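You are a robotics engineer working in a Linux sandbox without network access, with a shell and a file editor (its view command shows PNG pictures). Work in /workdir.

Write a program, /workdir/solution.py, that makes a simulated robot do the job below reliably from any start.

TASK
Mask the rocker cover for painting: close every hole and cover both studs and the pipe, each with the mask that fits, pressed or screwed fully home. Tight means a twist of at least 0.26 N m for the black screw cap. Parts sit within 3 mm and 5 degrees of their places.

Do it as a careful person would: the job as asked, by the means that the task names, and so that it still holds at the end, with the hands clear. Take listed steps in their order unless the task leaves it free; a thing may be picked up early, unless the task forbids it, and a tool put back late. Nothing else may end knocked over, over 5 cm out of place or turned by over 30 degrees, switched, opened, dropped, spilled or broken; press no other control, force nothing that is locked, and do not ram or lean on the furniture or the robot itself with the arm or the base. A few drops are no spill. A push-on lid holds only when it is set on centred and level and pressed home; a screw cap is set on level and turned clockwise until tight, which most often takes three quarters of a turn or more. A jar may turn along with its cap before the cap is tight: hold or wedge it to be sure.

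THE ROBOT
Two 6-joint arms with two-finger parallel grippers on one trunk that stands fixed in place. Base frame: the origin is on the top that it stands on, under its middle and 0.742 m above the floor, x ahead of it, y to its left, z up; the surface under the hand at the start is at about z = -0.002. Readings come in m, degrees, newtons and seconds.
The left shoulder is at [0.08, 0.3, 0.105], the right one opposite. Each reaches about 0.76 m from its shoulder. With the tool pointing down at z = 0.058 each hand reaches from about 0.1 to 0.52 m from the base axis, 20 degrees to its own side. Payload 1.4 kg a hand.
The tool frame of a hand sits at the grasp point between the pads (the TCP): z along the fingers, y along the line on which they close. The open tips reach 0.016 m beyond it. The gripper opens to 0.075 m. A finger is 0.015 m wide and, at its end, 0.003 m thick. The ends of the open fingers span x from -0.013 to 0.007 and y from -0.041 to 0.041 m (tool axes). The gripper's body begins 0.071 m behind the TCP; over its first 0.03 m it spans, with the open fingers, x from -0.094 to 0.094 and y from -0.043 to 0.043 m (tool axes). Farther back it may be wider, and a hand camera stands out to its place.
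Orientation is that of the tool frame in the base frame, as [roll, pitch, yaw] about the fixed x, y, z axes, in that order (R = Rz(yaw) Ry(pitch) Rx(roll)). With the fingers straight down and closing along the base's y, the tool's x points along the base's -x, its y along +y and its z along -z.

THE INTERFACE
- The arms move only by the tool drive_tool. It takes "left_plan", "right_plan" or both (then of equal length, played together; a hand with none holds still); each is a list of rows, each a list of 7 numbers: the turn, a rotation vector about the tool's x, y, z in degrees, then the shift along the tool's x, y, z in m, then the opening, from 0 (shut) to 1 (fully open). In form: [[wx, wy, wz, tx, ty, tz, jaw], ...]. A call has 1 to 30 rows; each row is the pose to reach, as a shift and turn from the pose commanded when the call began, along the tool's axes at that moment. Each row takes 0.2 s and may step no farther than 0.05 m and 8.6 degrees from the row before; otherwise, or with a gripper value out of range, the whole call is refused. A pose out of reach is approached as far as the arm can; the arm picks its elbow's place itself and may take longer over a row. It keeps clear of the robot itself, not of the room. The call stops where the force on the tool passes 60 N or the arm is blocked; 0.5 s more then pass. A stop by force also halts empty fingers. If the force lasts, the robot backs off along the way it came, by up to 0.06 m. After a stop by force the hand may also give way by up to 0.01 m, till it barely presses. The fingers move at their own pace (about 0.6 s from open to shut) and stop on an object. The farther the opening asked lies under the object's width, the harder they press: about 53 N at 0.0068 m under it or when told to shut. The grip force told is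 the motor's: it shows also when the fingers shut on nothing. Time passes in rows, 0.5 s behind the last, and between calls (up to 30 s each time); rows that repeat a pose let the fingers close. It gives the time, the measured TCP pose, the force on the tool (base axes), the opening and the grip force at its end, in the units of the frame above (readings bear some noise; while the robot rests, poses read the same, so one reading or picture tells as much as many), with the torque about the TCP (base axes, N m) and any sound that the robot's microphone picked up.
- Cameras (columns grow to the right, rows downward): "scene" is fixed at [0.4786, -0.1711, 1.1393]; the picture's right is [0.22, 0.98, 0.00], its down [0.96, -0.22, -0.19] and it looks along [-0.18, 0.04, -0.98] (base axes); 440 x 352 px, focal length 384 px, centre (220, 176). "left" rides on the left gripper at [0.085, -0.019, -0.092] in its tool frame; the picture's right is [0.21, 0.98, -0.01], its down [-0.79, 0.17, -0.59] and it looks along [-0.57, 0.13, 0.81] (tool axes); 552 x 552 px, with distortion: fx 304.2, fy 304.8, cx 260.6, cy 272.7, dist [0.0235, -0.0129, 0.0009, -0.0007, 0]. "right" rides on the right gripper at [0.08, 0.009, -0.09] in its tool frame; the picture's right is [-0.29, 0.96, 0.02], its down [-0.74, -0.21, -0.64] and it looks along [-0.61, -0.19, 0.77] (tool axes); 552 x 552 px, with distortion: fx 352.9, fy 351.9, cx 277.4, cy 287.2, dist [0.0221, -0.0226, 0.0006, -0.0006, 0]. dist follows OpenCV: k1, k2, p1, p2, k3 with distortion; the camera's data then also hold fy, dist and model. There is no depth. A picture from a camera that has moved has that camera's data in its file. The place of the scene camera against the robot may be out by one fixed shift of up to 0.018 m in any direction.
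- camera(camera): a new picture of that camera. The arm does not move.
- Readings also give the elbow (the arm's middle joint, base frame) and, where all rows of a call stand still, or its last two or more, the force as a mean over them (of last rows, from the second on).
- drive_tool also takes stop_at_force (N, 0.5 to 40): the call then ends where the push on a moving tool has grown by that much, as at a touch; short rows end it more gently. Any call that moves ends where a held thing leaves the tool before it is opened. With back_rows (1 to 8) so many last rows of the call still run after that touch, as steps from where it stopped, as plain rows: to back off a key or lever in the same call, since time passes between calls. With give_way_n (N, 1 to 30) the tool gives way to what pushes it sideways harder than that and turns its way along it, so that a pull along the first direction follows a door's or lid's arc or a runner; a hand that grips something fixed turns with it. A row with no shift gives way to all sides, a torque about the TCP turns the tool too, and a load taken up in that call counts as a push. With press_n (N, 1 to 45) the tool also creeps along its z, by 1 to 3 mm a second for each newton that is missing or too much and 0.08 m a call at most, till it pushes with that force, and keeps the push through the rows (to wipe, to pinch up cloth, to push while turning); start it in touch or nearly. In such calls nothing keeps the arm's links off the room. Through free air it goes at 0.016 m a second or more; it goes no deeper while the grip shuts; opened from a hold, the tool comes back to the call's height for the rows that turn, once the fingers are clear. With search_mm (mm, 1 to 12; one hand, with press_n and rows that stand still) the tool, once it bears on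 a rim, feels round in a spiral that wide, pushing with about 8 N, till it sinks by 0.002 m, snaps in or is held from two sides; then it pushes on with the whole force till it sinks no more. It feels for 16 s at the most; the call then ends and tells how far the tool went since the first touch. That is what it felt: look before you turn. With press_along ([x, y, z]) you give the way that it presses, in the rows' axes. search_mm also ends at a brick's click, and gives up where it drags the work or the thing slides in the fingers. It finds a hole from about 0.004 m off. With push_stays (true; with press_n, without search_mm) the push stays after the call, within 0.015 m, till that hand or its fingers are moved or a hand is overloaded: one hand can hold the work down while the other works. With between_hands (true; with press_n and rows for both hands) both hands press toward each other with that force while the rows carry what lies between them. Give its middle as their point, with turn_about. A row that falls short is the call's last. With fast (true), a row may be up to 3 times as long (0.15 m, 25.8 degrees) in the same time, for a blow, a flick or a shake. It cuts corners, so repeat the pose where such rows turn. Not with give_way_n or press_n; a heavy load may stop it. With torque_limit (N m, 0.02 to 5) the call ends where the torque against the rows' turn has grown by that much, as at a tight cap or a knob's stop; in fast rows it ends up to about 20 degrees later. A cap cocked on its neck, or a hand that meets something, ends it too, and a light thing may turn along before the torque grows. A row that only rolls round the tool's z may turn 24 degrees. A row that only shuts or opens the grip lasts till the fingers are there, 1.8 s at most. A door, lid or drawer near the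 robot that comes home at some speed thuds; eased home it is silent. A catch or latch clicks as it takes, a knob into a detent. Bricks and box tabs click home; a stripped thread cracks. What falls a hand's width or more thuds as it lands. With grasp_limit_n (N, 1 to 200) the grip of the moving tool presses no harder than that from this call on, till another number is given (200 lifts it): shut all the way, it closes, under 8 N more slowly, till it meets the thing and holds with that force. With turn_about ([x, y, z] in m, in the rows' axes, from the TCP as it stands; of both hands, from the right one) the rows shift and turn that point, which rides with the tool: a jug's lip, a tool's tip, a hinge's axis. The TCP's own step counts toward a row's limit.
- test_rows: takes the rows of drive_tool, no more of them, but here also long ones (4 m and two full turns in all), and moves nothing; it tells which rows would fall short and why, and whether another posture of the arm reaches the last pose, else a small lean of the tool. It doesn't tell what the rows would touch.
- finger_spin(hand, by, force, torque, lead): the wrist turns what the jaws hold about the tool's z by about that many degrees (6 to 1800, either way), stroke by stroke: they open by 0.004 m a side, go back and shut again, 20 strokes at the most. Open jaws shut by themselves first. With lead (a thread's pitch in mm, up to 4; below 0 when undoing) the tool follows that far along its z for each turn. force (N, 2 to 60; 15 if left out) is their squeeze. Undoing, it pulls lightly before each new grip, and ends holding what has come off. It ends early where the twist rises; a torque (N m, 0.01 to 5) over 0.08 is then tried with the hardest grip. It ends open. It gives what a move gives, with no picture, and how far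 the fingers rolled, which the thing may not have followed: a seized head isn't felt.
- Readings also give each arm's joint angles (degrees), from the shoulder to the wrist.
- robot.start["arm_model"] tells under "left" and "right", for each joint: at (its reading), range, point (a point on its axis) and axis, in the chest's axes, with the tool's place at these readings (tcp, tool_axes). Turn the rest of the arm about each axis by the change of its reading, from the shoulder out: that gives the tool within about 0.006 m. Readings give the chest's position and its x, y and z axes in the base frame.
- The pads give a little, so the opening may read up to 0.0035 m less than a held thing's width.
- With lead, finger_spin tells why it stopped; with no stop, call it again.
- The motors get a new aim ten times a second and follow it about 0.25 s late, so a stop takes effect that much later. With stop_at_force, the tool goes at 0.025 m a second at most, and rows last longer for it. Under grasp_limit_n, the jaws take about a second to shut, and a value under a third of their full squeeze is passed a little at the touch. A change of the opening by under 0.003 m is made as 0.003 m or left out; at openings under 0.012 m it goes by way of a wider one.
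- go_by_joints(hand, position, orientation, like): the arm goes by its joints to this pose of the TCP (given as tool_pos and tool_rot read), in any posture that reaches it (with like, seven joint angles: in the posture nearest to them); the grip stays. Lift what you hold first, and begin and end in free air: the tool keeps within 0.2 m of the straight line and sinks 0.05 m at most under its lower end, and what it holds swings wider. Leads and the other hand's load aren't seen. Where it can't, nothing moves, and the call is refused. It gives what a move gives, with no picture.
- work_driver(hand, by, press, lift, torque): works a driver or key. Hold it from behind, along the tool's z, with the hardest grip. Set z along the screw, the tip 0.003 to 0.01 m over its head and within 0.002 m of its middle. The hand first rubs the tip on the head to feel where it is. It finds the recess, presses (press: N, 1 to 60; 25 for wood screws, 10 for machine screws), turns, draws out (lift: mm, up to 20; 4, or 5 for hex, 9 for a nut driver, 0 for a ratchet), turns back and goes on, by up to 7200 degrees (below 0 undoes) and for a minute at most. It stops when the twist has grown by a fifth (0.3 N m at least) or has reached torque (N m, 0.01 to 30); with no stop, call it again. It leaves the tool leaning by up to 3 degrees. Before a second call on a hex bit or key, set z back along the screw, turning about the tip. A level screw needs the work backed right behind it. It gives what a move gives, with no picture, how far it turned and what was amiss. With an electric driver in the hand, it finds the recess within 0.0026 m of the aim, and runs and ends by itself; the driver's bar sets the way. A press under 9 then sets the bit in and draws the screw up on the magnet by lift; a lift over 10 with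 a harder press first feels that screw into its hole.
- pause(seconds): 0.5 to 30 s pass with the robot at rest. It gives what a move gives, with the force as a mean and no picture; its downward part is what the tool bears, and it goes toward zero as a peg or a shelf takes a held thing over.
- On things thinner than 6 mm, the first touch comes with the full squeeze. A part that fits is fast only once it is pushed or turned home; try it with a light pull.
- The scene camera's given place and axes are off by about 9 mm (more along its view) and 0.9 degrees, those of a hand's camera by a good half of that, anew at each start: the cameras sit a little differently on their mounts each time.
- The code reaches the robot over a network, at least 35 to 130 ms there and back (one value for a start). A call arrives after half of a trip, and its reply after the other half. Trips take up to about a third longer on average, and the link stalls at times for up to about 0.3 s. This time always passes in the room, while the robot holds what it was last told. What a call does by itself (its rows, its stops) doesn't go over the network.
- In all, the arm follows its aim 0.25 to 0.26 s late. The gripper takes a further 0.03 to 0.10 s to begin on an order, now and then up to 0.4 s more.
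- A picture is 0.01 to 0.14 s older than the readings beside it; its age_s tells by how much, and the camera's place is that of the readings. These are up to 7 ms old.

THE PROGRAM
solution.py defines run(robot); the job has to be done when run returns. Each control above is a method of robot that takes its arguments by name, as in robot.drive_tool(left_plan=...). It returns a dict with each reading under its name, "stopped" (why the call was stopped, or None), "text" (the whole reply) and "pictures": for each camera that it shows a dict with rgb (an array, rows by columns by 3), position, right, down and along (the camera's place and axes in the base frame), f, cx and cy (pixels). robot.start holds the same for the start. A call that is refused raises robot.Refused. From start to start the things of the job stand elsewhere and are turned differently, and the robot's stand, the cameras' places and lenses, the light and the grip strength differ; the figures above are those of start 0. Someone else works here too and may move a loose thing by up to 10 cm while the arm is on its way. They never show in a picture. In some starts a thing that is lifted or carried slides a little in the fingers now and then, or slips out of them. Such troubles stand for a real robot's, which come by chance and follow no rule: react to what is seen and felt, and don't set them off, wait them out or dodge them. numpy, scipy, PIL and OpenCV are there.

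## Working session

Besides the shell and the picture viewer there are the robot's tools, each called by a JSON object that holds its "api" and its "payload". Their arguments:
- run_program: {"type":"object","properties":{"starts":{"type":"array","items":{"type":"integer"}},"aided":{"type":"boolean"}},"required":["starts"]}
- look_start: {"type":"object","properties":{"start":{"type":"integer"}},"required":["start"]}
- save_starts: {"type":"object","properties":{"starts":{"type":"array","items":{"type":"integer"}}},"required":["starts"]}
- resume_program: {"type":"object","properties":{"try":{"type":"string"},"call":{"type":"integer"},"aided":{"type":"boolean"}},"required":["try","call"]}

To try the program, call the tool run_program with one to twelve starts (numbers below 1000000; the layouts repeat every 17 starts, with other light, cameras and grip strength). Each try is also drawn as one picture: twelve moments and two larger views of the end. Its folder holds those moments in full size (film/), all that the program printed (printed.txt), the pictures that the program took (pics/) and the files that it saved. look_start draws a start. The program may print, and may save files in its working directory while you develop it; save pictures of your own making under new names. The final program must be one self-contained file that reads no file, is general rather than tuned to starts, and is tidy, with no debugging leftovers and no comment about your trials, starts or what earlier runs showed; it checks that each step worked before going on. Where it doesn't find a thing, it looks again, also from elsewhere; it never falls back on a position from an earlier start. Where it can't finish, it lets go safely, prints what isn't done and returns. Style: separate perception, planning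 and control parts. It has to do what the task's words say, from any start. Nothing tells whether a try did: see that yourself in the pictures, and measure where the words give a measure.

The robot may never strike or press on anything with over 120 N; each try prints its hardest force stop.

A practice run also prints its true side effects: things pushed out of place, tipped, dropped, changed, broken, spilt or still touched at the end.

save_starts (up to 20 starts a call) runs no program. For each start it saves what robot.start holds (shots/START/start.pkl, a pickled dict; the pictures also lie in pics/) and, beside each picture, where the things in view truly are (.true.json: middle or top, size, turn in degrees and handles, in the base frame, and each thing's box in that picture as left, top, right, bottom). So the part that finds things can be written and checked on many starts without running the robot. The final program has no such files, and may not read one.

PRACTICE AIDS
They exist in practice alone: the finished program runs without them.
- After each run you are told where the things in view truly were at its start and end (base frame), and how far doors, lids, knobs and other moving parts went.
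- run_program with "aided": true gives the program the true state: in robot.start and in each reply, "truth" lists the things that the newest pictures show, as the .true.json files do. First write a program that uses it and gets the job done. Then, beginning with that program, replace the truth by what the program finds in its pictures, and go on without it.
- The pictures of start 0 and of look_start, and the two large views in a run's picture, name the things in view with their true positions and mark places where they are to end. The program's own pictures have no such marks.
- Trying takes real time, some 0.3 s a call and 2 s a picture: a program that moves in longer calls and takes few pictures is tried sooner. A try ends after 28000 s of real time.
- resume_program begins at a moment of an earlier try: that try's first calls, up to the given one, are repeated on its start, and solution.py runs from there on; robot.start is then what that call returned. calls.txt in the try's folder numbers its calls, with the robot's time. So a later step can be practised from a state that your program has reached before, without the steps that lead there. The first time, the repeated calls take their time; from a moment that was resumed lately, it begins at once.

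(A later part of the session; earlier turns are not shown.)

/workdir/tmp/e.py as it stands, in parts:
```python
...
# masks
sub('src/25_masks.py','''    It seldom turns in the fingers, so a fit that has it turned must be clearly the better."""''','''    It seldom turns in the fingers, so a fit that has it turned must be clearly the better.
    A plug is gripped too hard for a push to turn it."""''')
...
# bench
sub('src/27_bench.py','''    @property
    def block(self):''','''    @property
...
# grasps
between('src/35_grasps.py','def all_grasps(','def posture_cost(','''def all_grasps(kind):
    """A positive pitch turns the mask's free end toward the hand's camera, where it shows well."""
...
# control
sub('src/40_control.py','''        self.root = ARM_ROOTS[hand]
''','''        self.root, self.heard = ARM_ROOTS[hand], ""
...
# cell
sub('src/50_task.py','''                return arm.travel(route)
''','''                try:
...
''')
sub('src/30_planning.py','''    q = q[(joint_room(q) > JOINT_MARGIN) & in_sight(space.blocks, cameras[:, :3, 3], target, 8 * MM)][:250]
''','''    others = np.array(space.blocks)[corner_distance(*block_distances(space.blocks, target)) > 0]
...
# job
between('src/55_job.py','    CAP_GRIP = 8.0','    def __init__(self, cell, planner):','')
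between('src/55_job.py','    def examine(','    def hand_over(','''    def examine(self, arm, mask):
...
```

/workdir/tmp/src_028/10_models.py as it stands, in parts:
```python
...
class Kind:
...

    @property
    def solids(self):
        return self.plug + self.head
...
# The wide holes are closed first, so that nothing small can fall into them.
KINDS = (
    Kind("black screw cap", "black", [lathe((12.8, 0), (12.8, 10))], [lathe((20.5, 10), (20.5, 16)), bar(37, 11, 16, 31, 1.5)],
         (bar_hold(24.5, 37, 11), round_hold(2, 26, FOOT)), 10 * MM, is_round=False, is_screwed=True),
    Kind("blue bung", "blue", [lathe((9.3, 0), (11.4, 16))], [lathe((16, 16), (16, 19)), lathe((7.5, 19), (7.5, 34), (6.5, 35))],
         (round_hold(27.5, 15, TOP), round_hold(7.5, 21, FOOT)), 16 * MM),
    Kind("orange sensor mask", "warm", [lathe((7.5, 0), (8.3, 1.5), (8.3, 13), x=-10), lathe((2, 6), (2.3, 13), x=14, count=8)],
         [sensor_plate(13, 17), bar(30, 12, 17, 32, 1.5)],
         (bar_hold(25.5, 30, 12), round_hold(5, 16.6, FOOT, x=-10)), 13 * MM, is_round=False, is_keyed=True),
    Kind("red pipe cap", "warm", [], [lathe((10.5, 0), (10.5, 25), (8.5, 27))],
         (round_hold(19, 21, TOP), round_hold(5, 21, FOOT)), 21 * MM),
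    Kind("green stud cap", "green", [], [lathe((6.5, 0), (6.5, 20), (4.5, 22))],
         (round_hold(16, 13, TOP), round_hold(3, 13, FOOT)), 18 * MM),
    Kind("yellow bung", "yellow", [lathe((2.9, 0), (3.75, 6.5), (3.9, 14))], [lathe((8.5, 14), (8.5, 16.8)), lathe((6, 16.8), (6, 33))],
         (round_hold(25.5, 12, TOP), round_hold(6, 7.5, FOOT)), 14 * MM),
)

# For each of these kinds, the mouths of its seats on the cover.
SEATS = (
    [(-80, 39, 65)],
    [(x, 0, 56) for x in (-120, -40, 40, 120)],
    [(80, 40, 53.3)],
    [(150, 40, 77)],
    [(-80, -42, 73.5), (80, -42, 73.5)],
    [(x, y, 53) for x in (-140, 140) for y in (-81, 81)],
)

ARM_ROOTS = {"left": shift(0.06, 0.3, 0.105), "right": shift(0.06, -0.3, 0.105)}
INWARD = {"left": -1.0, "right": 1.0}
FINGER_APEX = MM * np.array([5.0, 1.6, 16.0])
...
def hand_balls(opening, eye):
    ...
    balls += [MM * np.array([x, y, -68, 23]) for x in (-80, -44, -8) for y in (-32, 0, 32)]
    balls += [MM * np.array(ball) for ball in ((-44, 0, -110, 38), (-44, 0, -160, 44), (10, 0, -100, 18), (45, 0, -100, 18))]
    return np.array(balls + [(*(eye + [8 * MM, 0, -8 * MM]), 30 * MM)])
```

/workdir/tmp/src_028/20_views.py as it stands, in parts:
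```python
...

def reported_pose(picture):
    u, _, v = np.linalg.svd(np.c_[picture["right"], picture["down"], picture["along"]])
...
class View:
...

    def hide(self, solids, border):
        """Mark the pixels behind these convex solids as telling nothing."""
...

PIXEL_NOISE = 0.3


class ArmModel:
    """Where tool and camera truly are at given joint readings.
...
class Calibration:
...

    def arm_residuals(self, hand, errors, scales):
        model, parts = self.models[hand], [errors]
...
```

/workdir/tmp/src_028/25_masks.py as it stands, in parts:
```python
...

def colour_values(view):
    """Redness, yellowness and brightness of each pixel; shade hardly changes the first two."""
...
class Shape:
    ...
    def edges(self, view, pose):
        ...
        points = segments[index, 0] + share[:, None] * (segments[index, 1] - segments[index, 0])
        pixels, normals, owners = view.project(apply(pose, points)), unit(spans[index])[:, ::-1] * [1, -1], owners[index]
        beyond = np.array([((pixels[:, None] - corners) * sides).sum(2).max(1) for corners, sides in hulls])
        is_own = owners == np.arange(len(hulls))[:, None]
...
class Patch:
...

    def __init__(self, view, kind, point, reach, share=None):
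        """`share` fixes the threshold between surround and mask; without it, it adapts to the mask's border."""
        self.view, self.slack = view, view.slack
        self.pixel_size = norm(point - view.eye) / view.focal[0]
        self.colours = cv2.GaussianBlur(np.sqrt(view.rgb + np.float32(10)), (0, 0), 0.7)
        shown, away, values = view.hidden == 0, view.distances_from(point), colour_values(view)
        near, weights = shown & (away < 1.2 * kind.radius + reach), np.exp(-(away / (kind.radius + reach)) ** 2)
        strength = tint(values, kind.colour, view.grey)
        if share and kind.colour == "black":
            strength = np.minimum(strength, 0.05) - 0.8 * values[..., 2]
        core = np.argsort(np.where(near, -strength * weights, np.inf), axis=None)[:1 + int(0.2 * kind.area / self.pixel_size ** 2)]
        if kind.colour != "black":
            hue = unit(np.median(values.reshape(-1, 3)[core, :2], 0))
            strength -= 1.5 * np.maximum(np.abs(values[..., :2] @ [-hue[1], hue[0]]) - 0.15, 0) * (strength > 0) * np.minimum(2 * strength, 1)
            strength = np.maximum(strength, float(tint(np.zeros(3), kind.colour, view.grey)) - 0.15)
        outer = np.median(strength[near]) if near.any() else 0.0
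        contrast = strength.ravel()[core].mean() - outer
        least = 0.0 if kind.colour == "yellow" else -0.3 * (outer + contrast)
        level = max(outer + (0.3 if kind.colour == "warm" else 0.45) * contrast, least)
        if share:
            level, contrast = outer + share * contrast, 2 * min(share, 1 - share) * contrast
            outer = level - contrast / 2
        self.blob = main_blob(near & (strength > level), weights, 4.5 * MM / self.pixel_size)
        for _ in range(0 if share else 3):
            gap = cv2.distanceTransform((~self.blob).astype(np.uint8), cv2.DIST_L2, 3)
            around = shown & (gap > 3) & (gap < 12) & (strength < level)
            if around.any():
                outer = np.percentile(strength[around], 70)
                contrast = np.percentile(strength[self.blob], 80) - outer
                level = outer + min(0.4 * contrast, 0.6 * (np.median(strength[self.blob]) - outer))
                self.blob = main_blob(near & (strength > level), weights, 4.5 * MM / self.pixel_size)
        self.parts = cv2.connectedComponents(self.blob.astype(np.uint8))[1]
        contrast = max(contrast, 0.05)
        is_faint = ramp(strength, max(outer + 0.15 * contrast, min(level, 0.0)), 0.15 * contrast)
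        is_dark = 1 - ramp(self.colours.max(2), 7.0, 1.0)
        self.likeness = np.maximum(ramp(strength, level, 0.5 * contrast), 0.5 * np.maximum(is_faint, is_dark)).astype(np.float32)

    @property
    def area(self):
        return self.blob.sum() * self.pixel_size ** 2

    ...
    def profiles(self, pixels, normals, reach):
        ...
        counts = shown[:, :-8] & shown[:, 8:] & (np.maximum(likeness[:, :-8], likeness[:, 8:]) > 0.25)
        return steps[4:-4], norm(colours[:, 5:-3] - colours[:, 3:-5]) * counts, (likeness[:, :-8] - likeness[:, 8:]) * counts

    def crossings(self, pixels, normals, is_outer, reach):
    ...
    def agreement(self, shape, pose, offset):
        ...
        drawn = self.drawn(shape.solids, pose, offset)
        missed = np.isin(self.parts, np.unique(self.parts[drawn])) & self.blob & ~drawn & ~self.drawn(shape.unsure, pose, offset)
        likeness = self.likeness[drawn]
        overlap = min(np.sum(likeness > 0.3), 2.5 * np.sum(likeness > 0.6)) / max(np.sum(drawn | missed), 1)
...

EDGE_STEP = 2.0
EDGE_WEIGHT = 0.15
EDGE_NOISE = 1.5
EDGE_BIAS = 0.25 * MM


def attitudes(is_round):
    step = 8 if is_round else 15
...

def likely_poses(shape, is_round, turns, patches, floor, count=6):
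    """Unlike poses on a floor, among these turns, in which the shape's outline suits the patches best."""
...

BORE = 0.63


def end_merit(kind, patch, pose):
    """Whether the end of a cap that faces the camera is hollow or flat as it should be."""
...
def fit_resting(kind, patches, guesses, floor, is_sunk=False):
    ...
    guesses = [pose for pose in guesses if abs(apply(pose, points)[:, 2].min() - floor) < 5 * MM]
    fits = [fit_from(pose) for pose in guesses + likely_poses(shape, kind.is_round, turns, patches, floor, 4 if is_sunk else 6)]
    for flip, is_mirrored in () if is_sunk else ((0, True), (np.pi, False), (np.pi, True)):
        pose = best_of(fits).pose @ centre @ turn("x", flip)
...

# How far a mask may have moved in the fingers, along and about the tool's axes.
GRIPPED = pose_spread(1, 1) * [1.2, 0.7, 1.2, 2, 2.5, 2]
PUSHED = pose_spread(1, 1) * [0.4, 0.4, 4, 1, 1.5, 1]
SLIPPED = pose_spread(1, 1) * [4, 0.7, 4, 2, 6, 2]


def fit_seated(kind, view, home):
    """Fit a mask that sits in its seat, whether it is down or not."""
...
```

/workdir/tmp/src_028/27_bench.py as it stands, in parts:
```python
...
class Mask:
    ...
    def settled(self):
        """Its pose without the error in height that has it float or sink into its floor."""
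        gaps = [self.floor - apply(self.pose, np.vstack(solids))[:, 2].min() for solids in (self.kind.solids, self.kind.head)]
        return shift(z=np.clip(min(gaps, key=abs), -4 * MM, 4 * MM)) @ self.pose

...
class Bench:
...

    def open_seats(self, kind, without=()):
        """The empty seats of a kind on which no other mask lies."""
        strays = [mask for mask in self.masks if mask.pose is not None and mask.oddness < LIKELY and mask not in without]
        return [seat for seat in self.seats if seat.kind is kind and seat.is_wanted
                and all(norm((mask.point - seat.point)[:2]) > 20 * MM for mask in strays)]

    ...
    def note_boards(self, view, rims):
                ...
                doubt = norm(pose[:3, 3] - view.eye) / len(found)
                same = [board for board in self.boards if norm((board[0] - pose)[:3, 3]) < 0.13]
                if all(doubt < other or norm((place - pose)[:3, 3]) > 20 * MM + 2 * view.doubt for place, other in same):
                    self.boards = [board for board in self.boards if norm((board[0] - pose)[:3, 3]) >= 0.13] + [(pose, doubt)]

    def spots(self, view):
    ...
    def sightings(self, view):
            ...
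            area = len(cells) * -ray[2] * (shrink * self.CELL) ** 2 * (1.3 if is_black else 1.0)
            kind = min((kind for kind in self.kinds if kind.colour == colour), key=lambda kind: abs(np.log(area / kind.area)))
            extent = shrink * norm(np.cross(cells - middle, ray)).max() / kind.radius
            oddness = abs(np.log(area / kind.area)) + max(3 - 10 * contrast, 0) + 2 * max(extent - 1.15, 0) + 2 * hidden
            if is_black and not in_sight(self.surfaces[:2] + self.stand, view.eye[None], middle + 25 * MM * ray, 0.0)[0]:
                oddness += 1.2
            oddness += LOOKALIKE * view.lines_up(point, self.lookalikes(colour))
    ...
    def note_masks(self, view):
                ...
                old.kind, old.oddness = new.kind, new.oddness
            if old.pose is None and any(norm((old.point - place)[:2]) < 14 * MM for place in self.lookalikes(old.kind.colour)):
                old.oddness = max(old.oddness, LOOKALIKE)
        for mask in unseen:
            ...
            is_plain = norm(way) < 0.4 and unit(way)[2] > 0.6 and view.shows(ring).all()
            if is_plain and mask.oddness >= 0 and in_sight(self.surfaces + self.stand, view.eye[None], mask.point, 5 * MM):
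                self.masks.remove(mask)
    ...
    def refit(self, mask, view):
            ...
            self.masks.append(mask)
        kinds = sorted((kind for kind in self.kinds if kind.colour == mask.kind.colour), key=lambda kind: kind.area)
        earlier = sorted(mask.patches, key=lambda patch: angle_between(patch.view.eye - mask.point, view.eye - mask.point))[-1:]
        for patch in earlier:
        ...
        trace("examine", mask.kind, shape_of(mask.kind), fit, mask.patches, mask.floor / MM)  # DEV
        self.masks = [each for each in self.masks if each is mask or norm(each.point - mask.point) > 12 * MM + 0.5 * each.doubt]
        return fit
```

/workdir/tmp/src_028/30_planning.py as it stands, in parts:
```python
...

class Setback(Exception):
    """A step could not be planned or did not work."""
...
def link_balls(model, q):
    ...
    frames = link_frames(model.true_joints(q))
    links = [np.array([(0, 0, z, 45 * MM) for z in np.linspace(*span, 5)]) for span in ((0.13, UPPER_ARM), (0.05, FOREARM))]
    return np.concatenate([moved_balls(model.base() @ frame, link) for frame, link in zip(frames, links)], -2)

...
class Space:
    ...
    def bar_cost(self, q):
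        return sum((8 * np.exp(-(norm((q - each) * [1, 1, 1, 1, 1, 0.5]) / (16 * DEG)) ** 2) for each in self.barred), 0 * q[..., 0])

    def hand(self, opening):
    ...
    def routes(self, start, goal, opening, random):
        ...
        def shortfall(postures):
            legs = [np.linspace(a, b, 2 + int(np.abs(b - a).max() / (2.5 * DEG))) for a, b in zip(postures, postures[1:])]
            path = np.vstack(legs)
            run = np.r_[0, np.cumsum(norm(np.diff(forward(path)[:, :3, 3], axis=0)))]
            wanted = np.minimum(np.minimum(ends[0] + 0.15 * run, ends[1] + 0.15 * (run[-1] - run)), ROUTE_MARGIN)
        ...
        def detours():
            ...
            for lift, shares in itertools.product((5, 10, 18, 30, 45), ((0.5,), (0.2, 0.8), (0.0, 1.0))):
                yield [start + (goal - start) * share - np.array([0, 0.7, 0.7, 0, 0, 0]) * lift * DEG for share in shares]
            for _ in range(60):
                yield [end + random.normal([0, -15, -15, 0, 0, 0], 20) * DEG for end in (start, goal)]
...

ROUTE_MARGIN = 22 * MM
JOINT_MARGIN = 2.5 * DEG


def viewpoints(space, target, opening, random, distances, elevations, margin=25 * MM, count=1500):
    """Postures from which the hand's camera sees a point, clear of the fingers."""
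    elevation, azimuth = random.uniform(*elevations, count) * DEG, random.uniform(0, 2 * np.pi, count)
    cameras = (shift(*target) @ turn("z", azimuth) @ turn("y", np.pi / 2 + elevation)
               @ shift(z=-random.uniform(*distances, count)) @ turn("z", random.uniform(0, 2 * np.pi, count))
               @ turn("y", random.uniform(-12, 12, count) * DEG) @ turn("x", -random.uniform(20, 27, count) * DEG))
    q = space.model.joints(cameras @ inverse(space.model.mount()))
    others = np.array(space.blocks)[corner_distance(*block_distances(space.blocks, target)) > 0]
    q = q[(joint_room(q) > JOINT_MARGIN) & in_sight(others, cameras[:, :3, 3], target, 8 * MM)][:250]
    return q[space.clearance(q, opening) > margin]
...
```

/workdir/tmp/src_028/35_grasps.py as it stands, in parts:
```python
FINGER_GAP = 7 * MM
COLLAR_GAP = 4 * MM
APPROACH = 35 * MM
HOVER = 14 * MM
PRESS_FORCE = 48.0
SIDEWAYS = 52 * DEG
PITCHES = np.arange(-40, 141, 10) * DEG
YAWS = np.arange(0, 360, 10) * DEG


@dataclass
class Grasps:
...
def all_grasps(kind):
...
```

```bash
cd /workdir && cat dev/ed.py && cat > tmp/e1.py <<'E'
import sys; sys.path.insert(0,'dev')
from ed import sub, between
f='src/10_models.py'
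between(f,'KINDS = (','# For each of these kinds','''KINDS = (
    Kind("black screw cap", "black", depth=10 * MM, is_round=False, is_screwed=True,
         plug=[lathe((12.8, 0), (12.8, 10))],
         head=[lathe((20.5, 10), (20.5, 16)), bar(37, 11, 16, 31, 1.5)],
         holds=(bar_hold(24.5, 37, 11), round_hold(2, 26, FOOT))),
    Kind("blue bung", "blue", depth=16 * MM,
         plug=[lathe((9.3, 0), (11.4, 16))],
         head=[lathe((16, 16), (16, 19)), lathe((7.5, 19), (7.5, 34), (6.5, 35))],
         holds=(round_hold(27.5, 15, TOP), round_hold(7.5, 21, FOOT))),
    Kind("orange sensor mask", "warm", depth=13 * MM, is_round=False, is_keyed=True,
         plug=[lathe((7.5, 0), (8.3, 1.5), (8.3, 13), x=-10), lathe((2, 6), (2.3, 13), x=14, count=8)],
         head=[sensor_plate(13, 17), bar(30, 12, 17, 32, 1.5)],
         holds=(bar_hold(25.5, 30, 12), round_hold(5, 16.6, FOOT, x=-10))),
    Kind("red pipe cap", "warm", depth=21 * MM,
         plug=[],
         head=[lathe((10.5, 0), (10.5, 25), (8.5, 27))],
         holds=(round_hold(19, 21, TOP), round_hold(5, 21, FOOT))),
    Kind("green stud cap", "green", depth=18 * MM,
         plug=[],
         head=[lathe((6.5, 0), (6.5, 20), (4.5, 22))],
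         holds=(round_hold(16, 13, TOP), round_hold(3, 13, FOOT))),
    Kind("yellow bung", "yellow", depth=14 * MM,
         plug=[lathe((2.9, 0), (3.75, 6.5), (3.9, 14))],
         head=[lathe((8.5, 14), (8.5, 16.8)), lathe((6, 16.8), (6, 33))],
         holds=(round_hold(25.5, 12, TOP), round_hold(6, 7.5, FOOT))),
)

''')
sub(f,'''    balls += [MM * np.array(ball) for ball in ((-44, 0, -110, 38), (-44, 0, -160, 44), (10, 0, -100, 18), (45, 0, -100, 18))]
''','''    balls += list(MM * np.array([(-44, 0, -110, 38), (-44, 0, -160, 44), (10, 0, -100, 18), (45, 0, -100, 18)]))
''')
f='src/25_masks.py'
sub(f,'''        pixels, normals, owners = view.project(apply(pose, points)), unit(spans[index])[:, ::-1] * [1, -1], owners[index]
''','''        pixels, normals = view.project(apply(pose, points)), unit(spans[index])[:, ::-1] * [1, -1]
        owners = owners[index]
''')
between(f,'''    def __init__(self, view, kind, point, reach, share=None):''','''    @property
    def area(self):''','''    def __init__(self, view, kind, point, reach, share=None):
        """`share` fixes the threshold between surround and mask; without it, it adapts to the mask's border."""
        self.view, self.slack = view, view.slack
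        self.pixel_size = norm(point - view.eye) / view.focal[0]
        self.colours = cv2.GaussianBlur(np.sqrt(view.rgb + np.float32(10)), (0, 0), 0.7)
        shown, away = view.hidden == 0, view.distances_from(point)
        near, weights = shown & (away < 1.2 * kind.radius + reach), np.exp(-(away / (kind.radius + reach)) ** 2)
        strength, inner = self.strengths(kind, near, weights, bool(share))
        outer = np.median(strength[near]) if near.any() else 0.0
        contrast = inner - outer
        least = 0.0 if kind.colour == "yellow" else -0.3 * inner
        level = max(outer + (0.3 if kind.colour == "warm" else 0.45) * contrast, least)
        if share:
            level, contrast = outer + share * contrast, 2 * min(share, 1 - share) * contrast
            outer = level - contrast / 2
        self.blob = main_blob(near & (strength > level), weights, 4.5 * MM / self.pixel_size)
        for _ in range(0 if share else 3):
            gap = cv2.distanceTransform((~self.blob).astype(np.uint8), cv2.DIST_L2, 3)
            around = shown & (gap > 3) & (gap < 12) & (strength < level)
            if around.any():
                outer = np.percentile(strength[around], 70)
                contrast = np.percentile(strength[self.blob], 80) - outer
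                level = outer + min(0.4 * contrast, 0.6 * (np.median(strength[self.blob]) - outer))
                self.blob = main_blob(near & (strength > level), weights, 4.5 * MM / self.pixel_size)
        self.parts = cv2.connectedComponents(self.blob.astype(np.uint8))[1]
        contrast = max(contrast, 0.05)
        is_plain = ramp(strength, level, 0.5 * contrast)
        is_faint = ramp(strength, max(outer + 0.15 * contrast, min(level, 0.0)), 0.15 * contrast)
        is_dark = 1 - ramp(self.colours.max(2), 7.0, 1.0)
        self.likeness = np.maximum(is_plain, 0.5 * np.maximum(is_faint, is_dark)).astype(np.float32)

    def strengths(self, kind, near, weights, by_darkness):
        """How strongly each pixel has the mask's colour, and how strongly the mask's core has it."""
        values = colour_values(self.view)
        strength = tint(values, kind.colour, self.view.grey)
        if by_darkness and kind.colour == "black":
            strength = np.minimum(strength, 0.05) - 0.8 * values[..., 2]
        count = 1 + int(0.2 * kind.area / self.pixel_size ** 2)
        core = np.argsort(np.where(near, -strength * weights, np.inf), axis=None)[:count]
        if kind.colour != "black":
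            hue = unit(np.median(values.reshape(-1, 3)[core, :2], 0))
            off_hue = np.maximum(np.abs(values[..., :2] @ [-hue[1], hue[0]]) - 0.15, 0)
            strength -= 1.5 * off_hue * np.clip(2 * strength, 0, 1)
            strength = np.maximum(strength, float(tint(np.zeros(3), kind.colour, self.view.grey)) - 0.15)
        return strength, strength.ravel()[core].mean()

''')
sub(f,'''        return steps[4:-4], norm(colours[:, 5:-3] - colours[:, 3:-5]) * counts, (likeness[:, :-8] - likeness[:, 8:]) * counts
''','''        change, fall = norm(colours[:, 5:-3] - colours[:, 3:-5]), likeness[:, :-8] - likeness[:, 8:]
        return steps[4:-4], change * counts, fall * counts
''')
sub(f,'''        missed = np.isin(self.parts, np.unique(self.parts[drawn])) & self.blob & ~drawn & ~self.drawn(shape.unsure, pose, offset)
''','''        touched = np.isin(self.parts, np.unique(self.parts[drawn])) & self.blob
        missed = touched & ~drawn & ~self.drawn(shape.unsure, pose, offset)
''')
sub(f,'''    fits = [fit_from(pose) for pose in guesses + likely_poses(shape, kind.is_round, turns, patches, floor, 4 if is_sunk else 6)]
''','''    guesses += likely_poses(shape, kind.is_round, turns, patches, floor, 4 if is_sunk else 6)
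    fits = [fit_from(pose) for pose in guesses]
''')
sub(f,'def likely_poses(shape, is_round, turns, patches, floor, count=6):','def likely_poses(shape, is_round, turns, patches, floor, count):')
sub(f,'''EDGE_STEP = 2.0
EDGE_WEIGHT = 0.15
EDGE_NOISE = 1.5
EDGE_BIAS = 0.25 * MM


''','')
sub(f,'''BORE = 0.63


''','')
sub(f,'''# How far a mask may have moved in the fingers, along and about the tool's axes.
GRIPPED = pose_spread(1, 1) * [1.2, 0.7, 1.2, 2, 2.5, 2]
PUSHED = pose_spread(1, 1) * [0.4, 0.4, 4, 1, 1.5, 1]
SLIPPED = pose_spread(1, 1) * [4, 0.7, 4, 2, 6, 2]


''','')
sub(f,'''def colour_values(view):''','''EDGE_STEP, EDGE_NOISE = 2.0, 1.5  # pixels
EDGE_BIAS = 0.25 * MM
EDGE_WEIGHT = 0.15
BORE = 0.63  # share of a cap's width

# How far a mask may have moved in the fingers, along and about the tool's axes.
GRIPPED = pose_spread(1, 1) * [1.2, 0.7, 1.2, 2, 2.5, 2]
PUSHED = pose_spread(1, 1) * [0.4, 0.4, 4, 1, 1.5, 1]
SLIPPED = pose_spread(1, 1) * [4, 0.7, 4, 2, 6, 2]


def colour_values(view):''')
f='src/20_views.py'
sub(f,'''PIXEL_NOISE = 0.3


''','')
sub(f,'def reported_pose(picture):','''PIXEL_NOISE = 0.3


def reported_pose(picture):''')
f='src/27_bench.py'
sub(f,'''        gaps = [self.floor - apply(self.pose, np.vstack(solids))[:, 2].min() for solids in (self.kind.solids, self.kind.head)]
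''','''        parts = self.kind.points, np.vstack(self.kind.head)
        gaps = [self.floor - apply(self.pose, points)[:, 2].min() for points in parts]
''')
sub(f,'''        strays = [mask for mask in self.masks if mask.pose is not None and mask.oddness < LIKELY and mask not in without]
''','''        strays = [mask for mask in self.masks
                  if mask.pose is not None and mask.oddness < LIKELY and mask not in without]
''')
sub(f,'''                same = [board for board in self.boards if norm((board[0] - pose)[:3, 3]) < 0.13]
                if all(doubt < other or norm((place - pose)[:3, 3]) > 20 * MM + 2 * view.doubt for place, other in same):
                    self.boards = [board for board in self.boards if norm((board[0] - pose)[:3, 3]) >= 0.13] + [(pose, doubt)]
''','''                known = [(board, norm((board[0] - pose)[:3, 3])) for board in self.boards]
                if all(doubt < other or gap > 20 * MM + 2 * view.doubt for (_, other), gap in known if gap < 0.13):
                    self.boards = [board for board, gap in known if gap >= 0.13] + [(pose, doubt)]
''')
sub(f,'''            kind = min((kind for kind in self.kinds if kind.colour == colour), key=lambda kind: abs(np.log(area / kind.area)))
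''','''            kind = min(self.kinds_in(colour), key=lambda kind: abs(np.log(area / kind.area)))
''')
sub(f,'''        kinds = sorted((kind for kind in self.kinds if kind.colour == mask.kind.colour), key=lambda kind: kind.area)
''','''        kinds, sight = self.kinds_in(mask.kind.colour), view.eye - mask.point
''')
sub(f,'angle_between(patch.view.eye - mask.point, view.eye - mask.point))[-1:]','angle_between(patch.view.eye - mask.point, sight))[-1:]')
sub(f,'''    def open_seats(self, kind''','''    def kinds_in(self, colour):
        """The kinds of this colour, smallest first."""
        return sorted((kind for kind in self.kinds if kind.colour == colour), key=lambda kind: kind.area)

    def open_seats(self, kind''')
sub(f,'''            if is_black and not in_sight(self.surfaces[:2] + self.stand, view.eye[None], middle + 25 * MM * ray, 0.0)[0]:
''','''            if is_black and not view.reaches(middle + 25 * MM * ray, self.surfaces[:2] + self.stand, 0.0):
''')
sub(f,'''in_sight(self.surfaces + self.stand, view.eye[None], mask.point, 5 * MM):''','''view.reaches(mask.point, self.surfaces + self.stand, 5 * MM):''')
sub('src/20_views.py','''    def hide(self, solids, border):''','''    def reaches(self, point, blocks, margin):
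        """Whether the line of sight to a point passes clear of these blocks."""
        return in_sight(blocks, self.eye[None], point, margin)[0]

    def hide(self, solids, border):''')
sub(f,'''            if old.pose is None and any(norm((old.point - place)[:2]) < 14 * MM for place in self.lookalikes(old.kind.colour)):
''','''            fittings = self.lookalikes(old.kind.colour)
            if old.pose is None and any(norm((old.point - place)[:2]) < 14 * MM for place in fittings):
''')
sub(f,'''        self.masks = [each for each in self.masks if each is mask or norm(each.point - mask.point) > 12 * MM + 0.5 * each.doubt]
        return fit
''','''        self.masks = [each for each in self.masks
                      if each is mask or norm(each.point - mask.point) > 12 * MM + 0.5 * each.doubt]
        return fit


''')
f='src/30_planning.py'
sub(f,'''    links = [np.array([(0, 0, z, 45 * MM) for z in np.linspace(*span, 5)]) for span in ((0.13, UPPER_ARM), (0.05, FOREARM))]
''','''    spans = (0.13, UPPER_ARM), (0.05, FOREARM)
    links = [np.array([(0, 0, z, 45 * MM) for z in np.linspace(*span, 5)]) for span in spans]
''')
sub(f,'''        return sum((8 * np.exp(-(norm((q - each) * [1, 1, 1, 1, 1, 0.5]) / (16 * DEG)) ** 2) for each in self.barred), 0 * q[..., 0])
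''','''        distances = (norm((q - each) * [1, 1, 1, 1, 1, 0.5]) for each in self.barred)
        return sum((8 * np.exp(-(distance / (16 * DEG)) ** 2) for distance in distances), 0 * q[..., 0])
''')
sub(f,'''            legs = [np.linspace(a, b, 2 + int(np.abs(b - a).max() / (2.5 * DEG))) for a, b in zip(postures, postures[1:])]
            path = np.vstack(legs)
''','''            legs = zip(postures, postures[1:])
            path = np.vstack([np.linspace(a, b, 2 + int(np.abs(b - a).max() / (2.5 * DEG))) for a, b in legs])
''')
sub(f,'''                yield [start + (goal - start) * share - np.array([0, 0.7, 0.7, 0, 0, 0]) * lift * DEG for share in shares]
''','''                upward = np.array([0, -0.7, -0.7, 0, 0, 0]) * lift * DEG
                yield [start + (goal - start) * share + upward for share in shares]
''')
sub(f,'''ROUTE_MARGIN = 22 * MM
JOINT_MARGIN = 2.5 * DEG


''','')
g='src/35_grasps.py'
consts='''FINGER_GAP = 7 * MM
COLLAR_GAP = 4 * MM
APPROACH = 35 * MM
HOVER = 14 * MM
PRESS_FORCE = 48.0
SIDEWAYS = 52 * DEG
PITCHES = np.arange(-40, 141, 10) * DEG
YAWS = np.arange(0, 360, 10) * DEG


'''
sub(g,consts,'')
sub(f,'class Setback(Exception):','''ROUTE_MARGIN = 22 * MM
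JOINT_MARGIN = 2.5 * DEG
FINGER_GAP = 7 * MM  # between each open finger and a mask
COLLAR_GAP = 4 * MM  # between the fingertips and a mask's collar
APPROACH = 35 * MM  # the straight last part of the way to a grip
HOVER = 14 * MM  # between a mask and its seat before it is lowered
PRESS_FORCE = 48.0
SIDEWAYS = 52 * DEG  # a mask that is held more aslant than this can't be seated
PITCHES = np.arange(-40, 141, 10) * DEG
YAWS = np.arange(0, 360, 10) * DEG


class Setback(Exception):''')
f=g
sub(f,'''        for (spin, width), pitch in itertools.product(hold.widths, PITCHES if hold.part == TOP else PITCHES[PITCHES > 0]):
''','''        pitches = PITCHES if hold.part == TOP else PITCHES[PITCHES > 0]
        for (spin, width), pitch in itertools.product(hold.widths, pitches):
''')
sub(f,'''0.04 * q[..., 5] ** 2 + reading_doubt(q) / (3 * MM)
    return np.where(room > JOINT_MARGIN, cost, np.inf)''','''0.04 * q[..., 5] ** 2
    return np.where(room > JOINT_MARGIN, cost + reading_doubt(q) / (3 * MM), np.inf)''')
sub(f,'''    tips = height + end * ahead + np.minimum(low * across, high * across) - np.abs(along) * (grasps.opening / 2 + thickness)
''','''    tips = height + end * ahead + np.minimum(low * across, high * across)
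    tips -= np.abs(along) * (grasps.opening / 2 + thickness)
''')
sub(f,'''    wide, narrow = (approach_cost(space, tools, tools @ shift(z=-APPROACH), grasps.opening - less, -4 * MM) for less in (0, FINGER_GAP))
''','''    wide, narrow = (approach_cost(space, tools, tools @ shift(z=-APPROACH), grasps.opening - less, -4 * MM)
                    for less in (0, FINGER_GAP))
''')
sub(f,'''            options.append((cost + pitch ** 2, shift(*0.7 * seat.home[:3, :3] @ seat.kind.tip) @ home @ inverse(held), touch))
''','''            options.append((cost + pitch ** 2, over_plug @ home @ inverse(held), touch))
''')
sub(f,'''with shut fingers."""
    options = []
''','''with shut fingers."""
    options, over_plug = [], shift(*0.7 * seat.home[:3, :3] @ seat.kind.tip)
''')
sub(f,'''    grasps = grasps.priced(2 * crowding_cost(ball_gaps(moved_balls(grasps.pose, takers_hand), givers_hand) - 2 * MM, 0.0))[:80]
''','''    gaps = ball_gaps(moved_balls(grasps.pose, takers_hand), givers_hand)
    grasps = grasps.priced(2 * crowding_cost(gaps - 2 * MM, 0.0))[:80]
''')
sub(f,'''20 * MM, count) + 8 * places[:, 2]
    poses, giving = (tools @ held)[np.isfinite(giving)], giving[np.isfinite(giving)]''','''20 * MM, count)
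    poses, giving = (tools @ held)[np.isfinite(giving)], (giving + 8 * places[:, 2])[np.isfinite(giving)]''')
sub(f,'''    cost = giving[:, None] + grasps.cost + np.maximum(posture_cost(ends), posture_cost(starts)) + np.nan_to_num(taker.bar_cost(starts))
''','''    taking = np.maximum(posture_cost(ends), posture_cost(starts)) + np.nan_to_num(taker.bar_cost(starts))
    cost = giving[:, None] + grasps.cost + taking
''')
sub(f,'''        costs = [seating_costs(self.cell.space(arm, (seat, *without), alone=True), seat, grasps) + self.seat_bias(arm, seat)
                 for seat in self.bench.open_seats(kind, without)]
        return np.min([np.full(len(grasps.cost), np.inf), *costs], 0)
''','''        """For each grasp, the cost of seating the mask in the handiest seat."""
        costs = np.full(len(grasps.cost), np.inf)
        for seat in self.bench.open_seats(kind, without):
            space = self.cell.space(arm, (seat, *without), alone=True)
            costs = np.minimum(costs, seating_costs(space, seat, grasps) + self.seat_bias(arm, seat))
        return costs
''')
between(f,'''        options = [(*seating(self.cell.space(arm, (seat,), alone=True)''','''    def handover(self, giver):''','''        options = []
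        for seat in self.bench.open_seats(arm.load):
            space = self.cell.space(arm, (seat,), alone=True)
            cost, home = seating(space, seat, arm.held, arm.width + 2 * FINGER_GAP, arm.q)
            options.append((cost + self.seat_bias(arm, seat), seat, home))
        return min(options, key=lambda option: option[0], default=(np.inf, None, None))[1:]

''')
sub(f,'''        attitude = turn("y", np.pi - (pitch if abs(pitch) < SIDEWAYS else np.clip(pitch - np.sign(pitch) * np.pi / 2, -1, 1)))
''','''        lean = pitch if abs(pitch) < SIDEWAYS else np.clip(pitch - np.sign(pitch) * np.pi / 2, -1, 1)
        attitude = turn("y", np.pi - lean)
''')
between(f,'''        handy = [np.argsort(cost + 25''',None,'''        reaches = [norm((tools - each.model.base())[:, :2, 3]) for each in self.cell.arms]
        handy = np.concatenate([np.argsort(cost + 25 * np.abs(reach - 0.3))[:3] for reach in reaches])
        return tools[min(handy, key=lambda index: cost[index] + min(self.pick(kind, tools[index] @ arm.held)[0], 50))]


''')
f='src/40_control.py'
sub(f,'''        self.play = np.where(moved, 0.6 * self.play + 0.4 * np.clip(self.aim - self.q, -2.5 * DEG, 2.5 * DEG), self.play)
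''','''        lead = np.clip(self.aim - self.q, -2.5 * DEG, 2.5 * DEG)
        self.play = np.where(moved, 0.6 * self.play + 0.4 * lead, self.play)
''')
f='src/50_task.py'
sub(f,'''        return Space(arm.model, blocks, [] if alone else self.space(other, alone=True).balls(other.q, other.opening), load, arm.barred)
''','''        other_balls = [] if alone else self.space(other, alone=True).balls(other.q, other.opening)
        return Space(arm.model, blocks, other_balls, load, arm.barred)
''')
sub(f,'''        if other.load is None and ball_gaps(space.balls(np.linspace(arm.q, q, 12)[3:], opening), space.other).min() < 80 * MM:
''','''        swept = space.balls(np.linspace(arm.q, q, 12)[3:], opening)
        if other.load is None and ball_gaps(swept, space.other).min() < 80 * MM:
''')
sub(f,'''            solids += [centre[:3] + ball * centre[3] for centre in self.space(arm, alone=True).balls(arm.q, arm.opening)[-15:]]
''','''            behind_hand = self.space(arm, alone=True).balls(arm.q, arm.opening)[-15:]
            solids += [centre[:3] + ball * centre[3] for centre in behind_hand]
''')
sub(f,'''                sights = sight_holes(view, rims, self.calibration.holes, pairing, pose_spread(20, 4 if view.eye[2] < 0.6 else 0.9))
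''','''                spread = pose_spread(20, 4 if view.eye[2] < 0.6 else 0.9)
                sights = sight_holes(view, rims, self.calibration.holes, pairing, spread)
''')
sub(f,'''                arm.correction = inverse(arm.model.tool(arm.q, arm.aim - arm.q)) @ view.pose @ inverse(arm.model.mount())
''','''                tool = view.pose @ inverse(arm.model.mount())
                arm.correction = inverse(arm.model.tool(arm.q, arm.aim - arm.q)) @ tool
''')
between(f,'''    def calibrate(self):''',None,'''    def tour(self, arm):
        """Look at the cover from many postures; returns those that showed it, with their views."""
        calibration, views, taken = self.calibration, [], []
        middle = calibration.cover[:3, 3] + [0, -0.02 * INWARD[arm.hand], 0.09]
        arm.jaw = FULL_OPENING
        for count in (11, 5, 5, 5):
            if len(taken) >= 9:
                break
            postures = viewpoints(self.space(arm), middle, arm.jaw, self.random, (0.17, 0.3), (35, 85), 35 * MM)
            for q in varied_tour(postures[reading_doubt(postures) == 0], arm.q, count):
                with contextlib.suppress(Setback):
                    self.go(arm, q)
                views.append(View(arm.picture()))
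                sights = self.sight_cover(views[-1], find_rims(views[-1]))
                if sights is not None:
                    calibration.add_view(arm.hand, arm.q, arm.aim - arm.q, views[-1], sights)
                    taken.append((arm.q, views[-1]))
        if views:
            calibration.add_fingertips(arm.hand, views, arm.opening)
        self.park_both(80)
        return taken

    def calibrate(self):
        """Learn the arms' errors and the size of the things, and note what the views show."""
        cover = self.find_cover()
        self.rough_blocks[0] = block(cover, 0.21, 0.1, 0.08)
        self.calibration = Calibration({arm.hand: arm.model for arm in self.arms}, cover, 1.0)
        taken = [(arm, q, view) for arm in self.arms for q, view in self.tour(arm)]
        self.calibration.fit_all()
        self.bench = Bench(cover, self.calibration.scale, [arm.model.base() for arm in self.arms])
        self.look_over_scene()
        for arm, q, view in taken:
            view.pose = arm.model.tool(q) @ arm.model.mount()
            view.hide([apply(arm.model.tool(q), solid) for solid in gripper_solids(arm.opening)], 6)
            self.hide_arm(view, self.other(arm), 3)
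            self.take_in(arm.hand, view, find_rims(view))


''')
sub('src/20_views.py','''    def arm_residuals(self''','''    def add_fingertips(self, hand, views, opening):
        tips = (FINGER_APEX + [0, opening / 2, 0]) * [[1, -1, 1], [1, 1, 1]]
        lines = apply(inverse(self.models[hand].mount()), np.stack([tips, tips - 0.02 * UP], 1))
        pixels = find_fingertips(views, views[0].to_pixels(lines))
        if pixels is not None:
            self.fingertips[hand] = tips, views[0].to_local(pixels)[:, :2]

    def arm_residuals(self''')
f='src/55_job.py'
sub(f,'''        self.close_on(taker, kind, nearest_alike(kind, fit.pose, pose), replace(grasp, opening=grasp.opening + FINGER_GAP))
''','''        wider = replace(grasp, opening=grasp.opening + FINGER_GAP)
        self.close_on(taker, kind, nearest_alike(kind, fit.pose, pose), wider)
''')
sub(f,'''    def close_on(self, arm, kind, pose, grasp):''','''    @staticmethod
    def close_on(arm, kind, pose, grasp):''')
sub(f,'cost, arm, grasp = self.planner.pick(mask.kind','_, arm, grasp = self.planner.pick(mask.kind')
sub(f,'trace("plan", arm.hand, cost,','trace("plan", arm.hand, grasp.cost,')
sub(f,'''        arm.held = shift(*(sight * (depth - 0.5 * MM) / min(sight[2], -0.5 * norm(sight))) @ arm.tool[:3, :3]) @ arm.held
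''','''        error = sight * (depth - 0.5 * MM) / min(sight[2], -0.5 * norm(sight))
        arm.held = shift(*error @ arm.tool[:3, :3]) @ arm.held
''')
sub(f,'''                aims = [press_aim(q, point, force, wiggle * way, 0.1 * wiggle * way[0]) for way in circle(1, 4) if wiggle]
''','''                aims = [press_aim(q, point, force, way, 0.1 * way[0]) for way in circle(wiggle, 4) if wiggle]
''')
sub(f,'''        _, tool, touch, arm = min(((*pressing(cell.space(arm, (seat,), alone=True), seat, arm.q), arm) for arm in cell.arms),
                                  key=lambda option: option[0])
''','''        options = [(*pressing(cell.space(arm, (seat,), alone=True), seat, arm.q), arm) for arm in cell.arms]
        _, tool, touch, arm = min(options, key=lambda option: option[0])
''')
between(f,'''        masks = [mask for mask in self.bench.masks if mask.kind.colour in colours''','''    def work(self):''','''        masks = [mask for mask in self.bench.masks
                 if mask.kind.colour in colours and mask.oddness + 0.5 * mask.failures < patience]
        order = self.bench.kinds.index
        return min(masks, key=lambda mask: (order(mask.kind), mask.oddness + mask.failures), default=None)

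''')
E
python tmp/e1.py && sh dev/build.sh final && python dev/lint.py; cat dev/refit.py | head -40; cat dev/mc.py | head -30
```

```text
def sub(path,old,new,count=1):
    path='/workdir/'+path; s=open(path).read()
    assert s.count(old)==count or (count==0 and old in s), (path,old[:60],s.count(old))
    open(path,'w').write(s.replace(old,new))
def between(path,first,last,new):
    "replace from the start of `first` up to the start of `last` (None: the end)"
    path='/workdir/'+path; s=open(path).read(); assert s.count(first)==1,(first,s.count(first))
    a=s.index(first); b=len(s) if last is None else s.index(last,a+1)
    open(path,'w').write(s[:a]+new+s[b:])
unused const INTER_CUBIC
unused const BORDER_REPLICATE
unused const RETR_LIST
unused const MORPH_ELLIPSE
unused const RETR_EXTERNAL
# refit.py RUN TAG[,TAG] [n ...] [-v] : fits again offline, prints errors against the truth; pictures of the listed ones
import sys; sys.path.insert(0,'/workdir/dev')
from caselib import *
args=[a for a in sys.argv[1:] if a[0]!='-']; only=list(map(int,args[2:])); last={}; ims=[]; E={}
if '-v' in sys.argv: VERBOSE.append(1)
def tr(tag,*a):
    if isinstance(a[0],Kind): last['a']=a
    else: print('   ',tag,*[x.ravel() if isinstance(x,np.ndarray) else x for x in a])
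TRACE[0]=tr; t0=time.time()
for run in args[0].split(','):
  C=load(run); m=None
  for i,c in enumerate(C):
    needed=c['tag']=='examine' and i+1<len(C) and C[i+1]['n'] in only and C[i+1]['tag']=='examine' and C[i+1]['args'][3]
    if c['tag'] not in args[1] or (only and c['n'] not in only and not needed): continue
    v=cases.unpack_view(c['view']); k=kind_of(c); a=c['args']; last.clear()
    if c['tag']=='held':
        pushed=len(a)>3 and (a[3] is True or np.ndim(a[3]) and a[3][2]>3*MM); held=a[1]
        fit_held(k,v,a[0],held,a[2],bool(pushed))
    elif c['tag']=='seated': fit_seated(k,v,*a)
    else:
        B=bench(c); m=Mask(k,a[0],a[1],a[2],0,patches=m.patches if m and a[3] else []); B.masks=[m]; B.refit(m,v)
    if not last: print(c['n'],'nothing'); continue
    k,shape,f,P=last['a'][:4]; p=apply(f.pose,k.middle[None])[0]; t,tilt=truth_of(c,p); mine=np.arccos(f.pose[2,2])/DEG; e=(p-t)/MM
    E.setdefault((c['tag'],k.name),[]).append([*e,mine-tilt,f.overlap,f.merit])
    if only or abs(mine-tilt)>6 or f.overlap<.8 or abs(e[2])>4: print(run,c['n'],c['tag'],k.name.split()[0],f'tilt {mine:.0f}/{tilt} ov {f.overlap:.2f}/{f.merit:.2f}',e.round(1))
    if c['n'] in only: ims.append(overlay(v,shape,f.pose,220,f"{c['n']} {f.overlap:.2f}/{f.merit:.2f}",zoom=.6,patch=P[-1] if '-p' in sys.argv else None))
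if not only:
    for k,e in E.items(): print(*k,len(e),'median',np.nanmedian(e,0).round(2),'mad',(1.5*np.nanmedian(abs(e-np.nanmedian(e,0)),0))[:4].round(1))
print('cpu',round(time.time()-t0))
if ims: ims+=[ims[0]*0]*(-len(ims)%6 if len(ims)>6 else 0); cv2.imwrite('/workdir/tmp/a.png',np.vstack([np.hstack(ims[i:i+6]) for i in range(0,len(ims),6)]))
# mc.py [layouts] : can the planner pick every mask of each layout?
import sys; sys.path.insert(0,'/workdir/dev')
from survey import *
TRACE[0]=lambda *a:0
class Fake:
    def __init__(s,n): s.start=pickle.load(open(f'/workdir/shots/{n}/start.pkl','rb'))
    def camera(s,camera): return {'pictures':s.start['pictures']}
def cell_of(S):
    C=Cell(Fake(S['start'])); B=C.bench=S['B']
    for a,b in zip(C.arms,S['bases']): a.model.root=b
    B.boards=[(shift(*p[:2])@turn('z',y*DEG),0) for p,y in S['TB']]
    T=[]
    for t in [t for _,L in S['truths'] for t in L]+old.truth(S['start']):
        if not any(o['name']==t['name'] and norm(np.subtract(o['centre'],t['centre'])[:2])<0.03 for o in T): T.append(t)
    dy=to_twist(B.cover)[5]-[t for t in T if t['name']=='rocker cover'][0]['yaw']*DEG
    T=[t for t in T if t['name'] not in('rocker cover','mask board')]
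    for t,(name,p) in zip(T,S['T']):
        k=[k for k in B.kinds if k.name==name][0]; m=Mask(k,p,B.floor_under(p),0,0)
        R=turn('z',t['yaw']*DEG+dy)@turn('y' if name[0]=='o' else AX,t['tilt']*DEG*(1 if name[0]=='o' else SG))
        m.set_pose(shift(*p)@R@shift(*-k.middle)); m.tilt=t['tilt']; B.masks.append(m)
    return C
AX,SG='x',1
if __name__=='__main__':
    seen=set()
    for S in surveys():
        l=S['start']%17
        if l in seen or (sys.argv[1:] and str(l) not in sys.argv[1:]): continue
        seen.add(l); C=cell_of(S); P=Planner(C); out=[]
        for m in [m for m in C.bench.masks if m.tilt>10]:
            res=[]
```

```bash
cd /workdir && cat dev/rp.py && python dev/refit.py 028_23 held,seated,examine > tmp/new.txt; cp dev/core.py tmp/core_new.py; cp tmp/core_028.py dev/core.py; python dev/refit.py 028_23 held,seated,examine > tmp/old.txt; cp tmp/core_new.py dev/core.py; diff tmp/old.txt tmp/new.txt; wc -l tmp/new.txt
```

```text
# replay a run up to a call; gives the Cell
import sys; sys.path.insert(0,'/workdir/dev')
from lab import *
import core
def replay(run,upto):
    TRACE[0]=lambda *a:0; core.print=lambda *a:0; S={}; init=core.Cell.__init__
    def init2(C,*a): init(C,*a); S['C']=C
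    core.Cell.__init__=init2
    try: core.run(Replay(run.replace('_','_start'),upto))
    except End as e: print('ended',e); S['C'].tb=e.__traceback__
    return S['C']
29c29
< cpu 48
---
> cpu 45
29 tmp/new.txt
```

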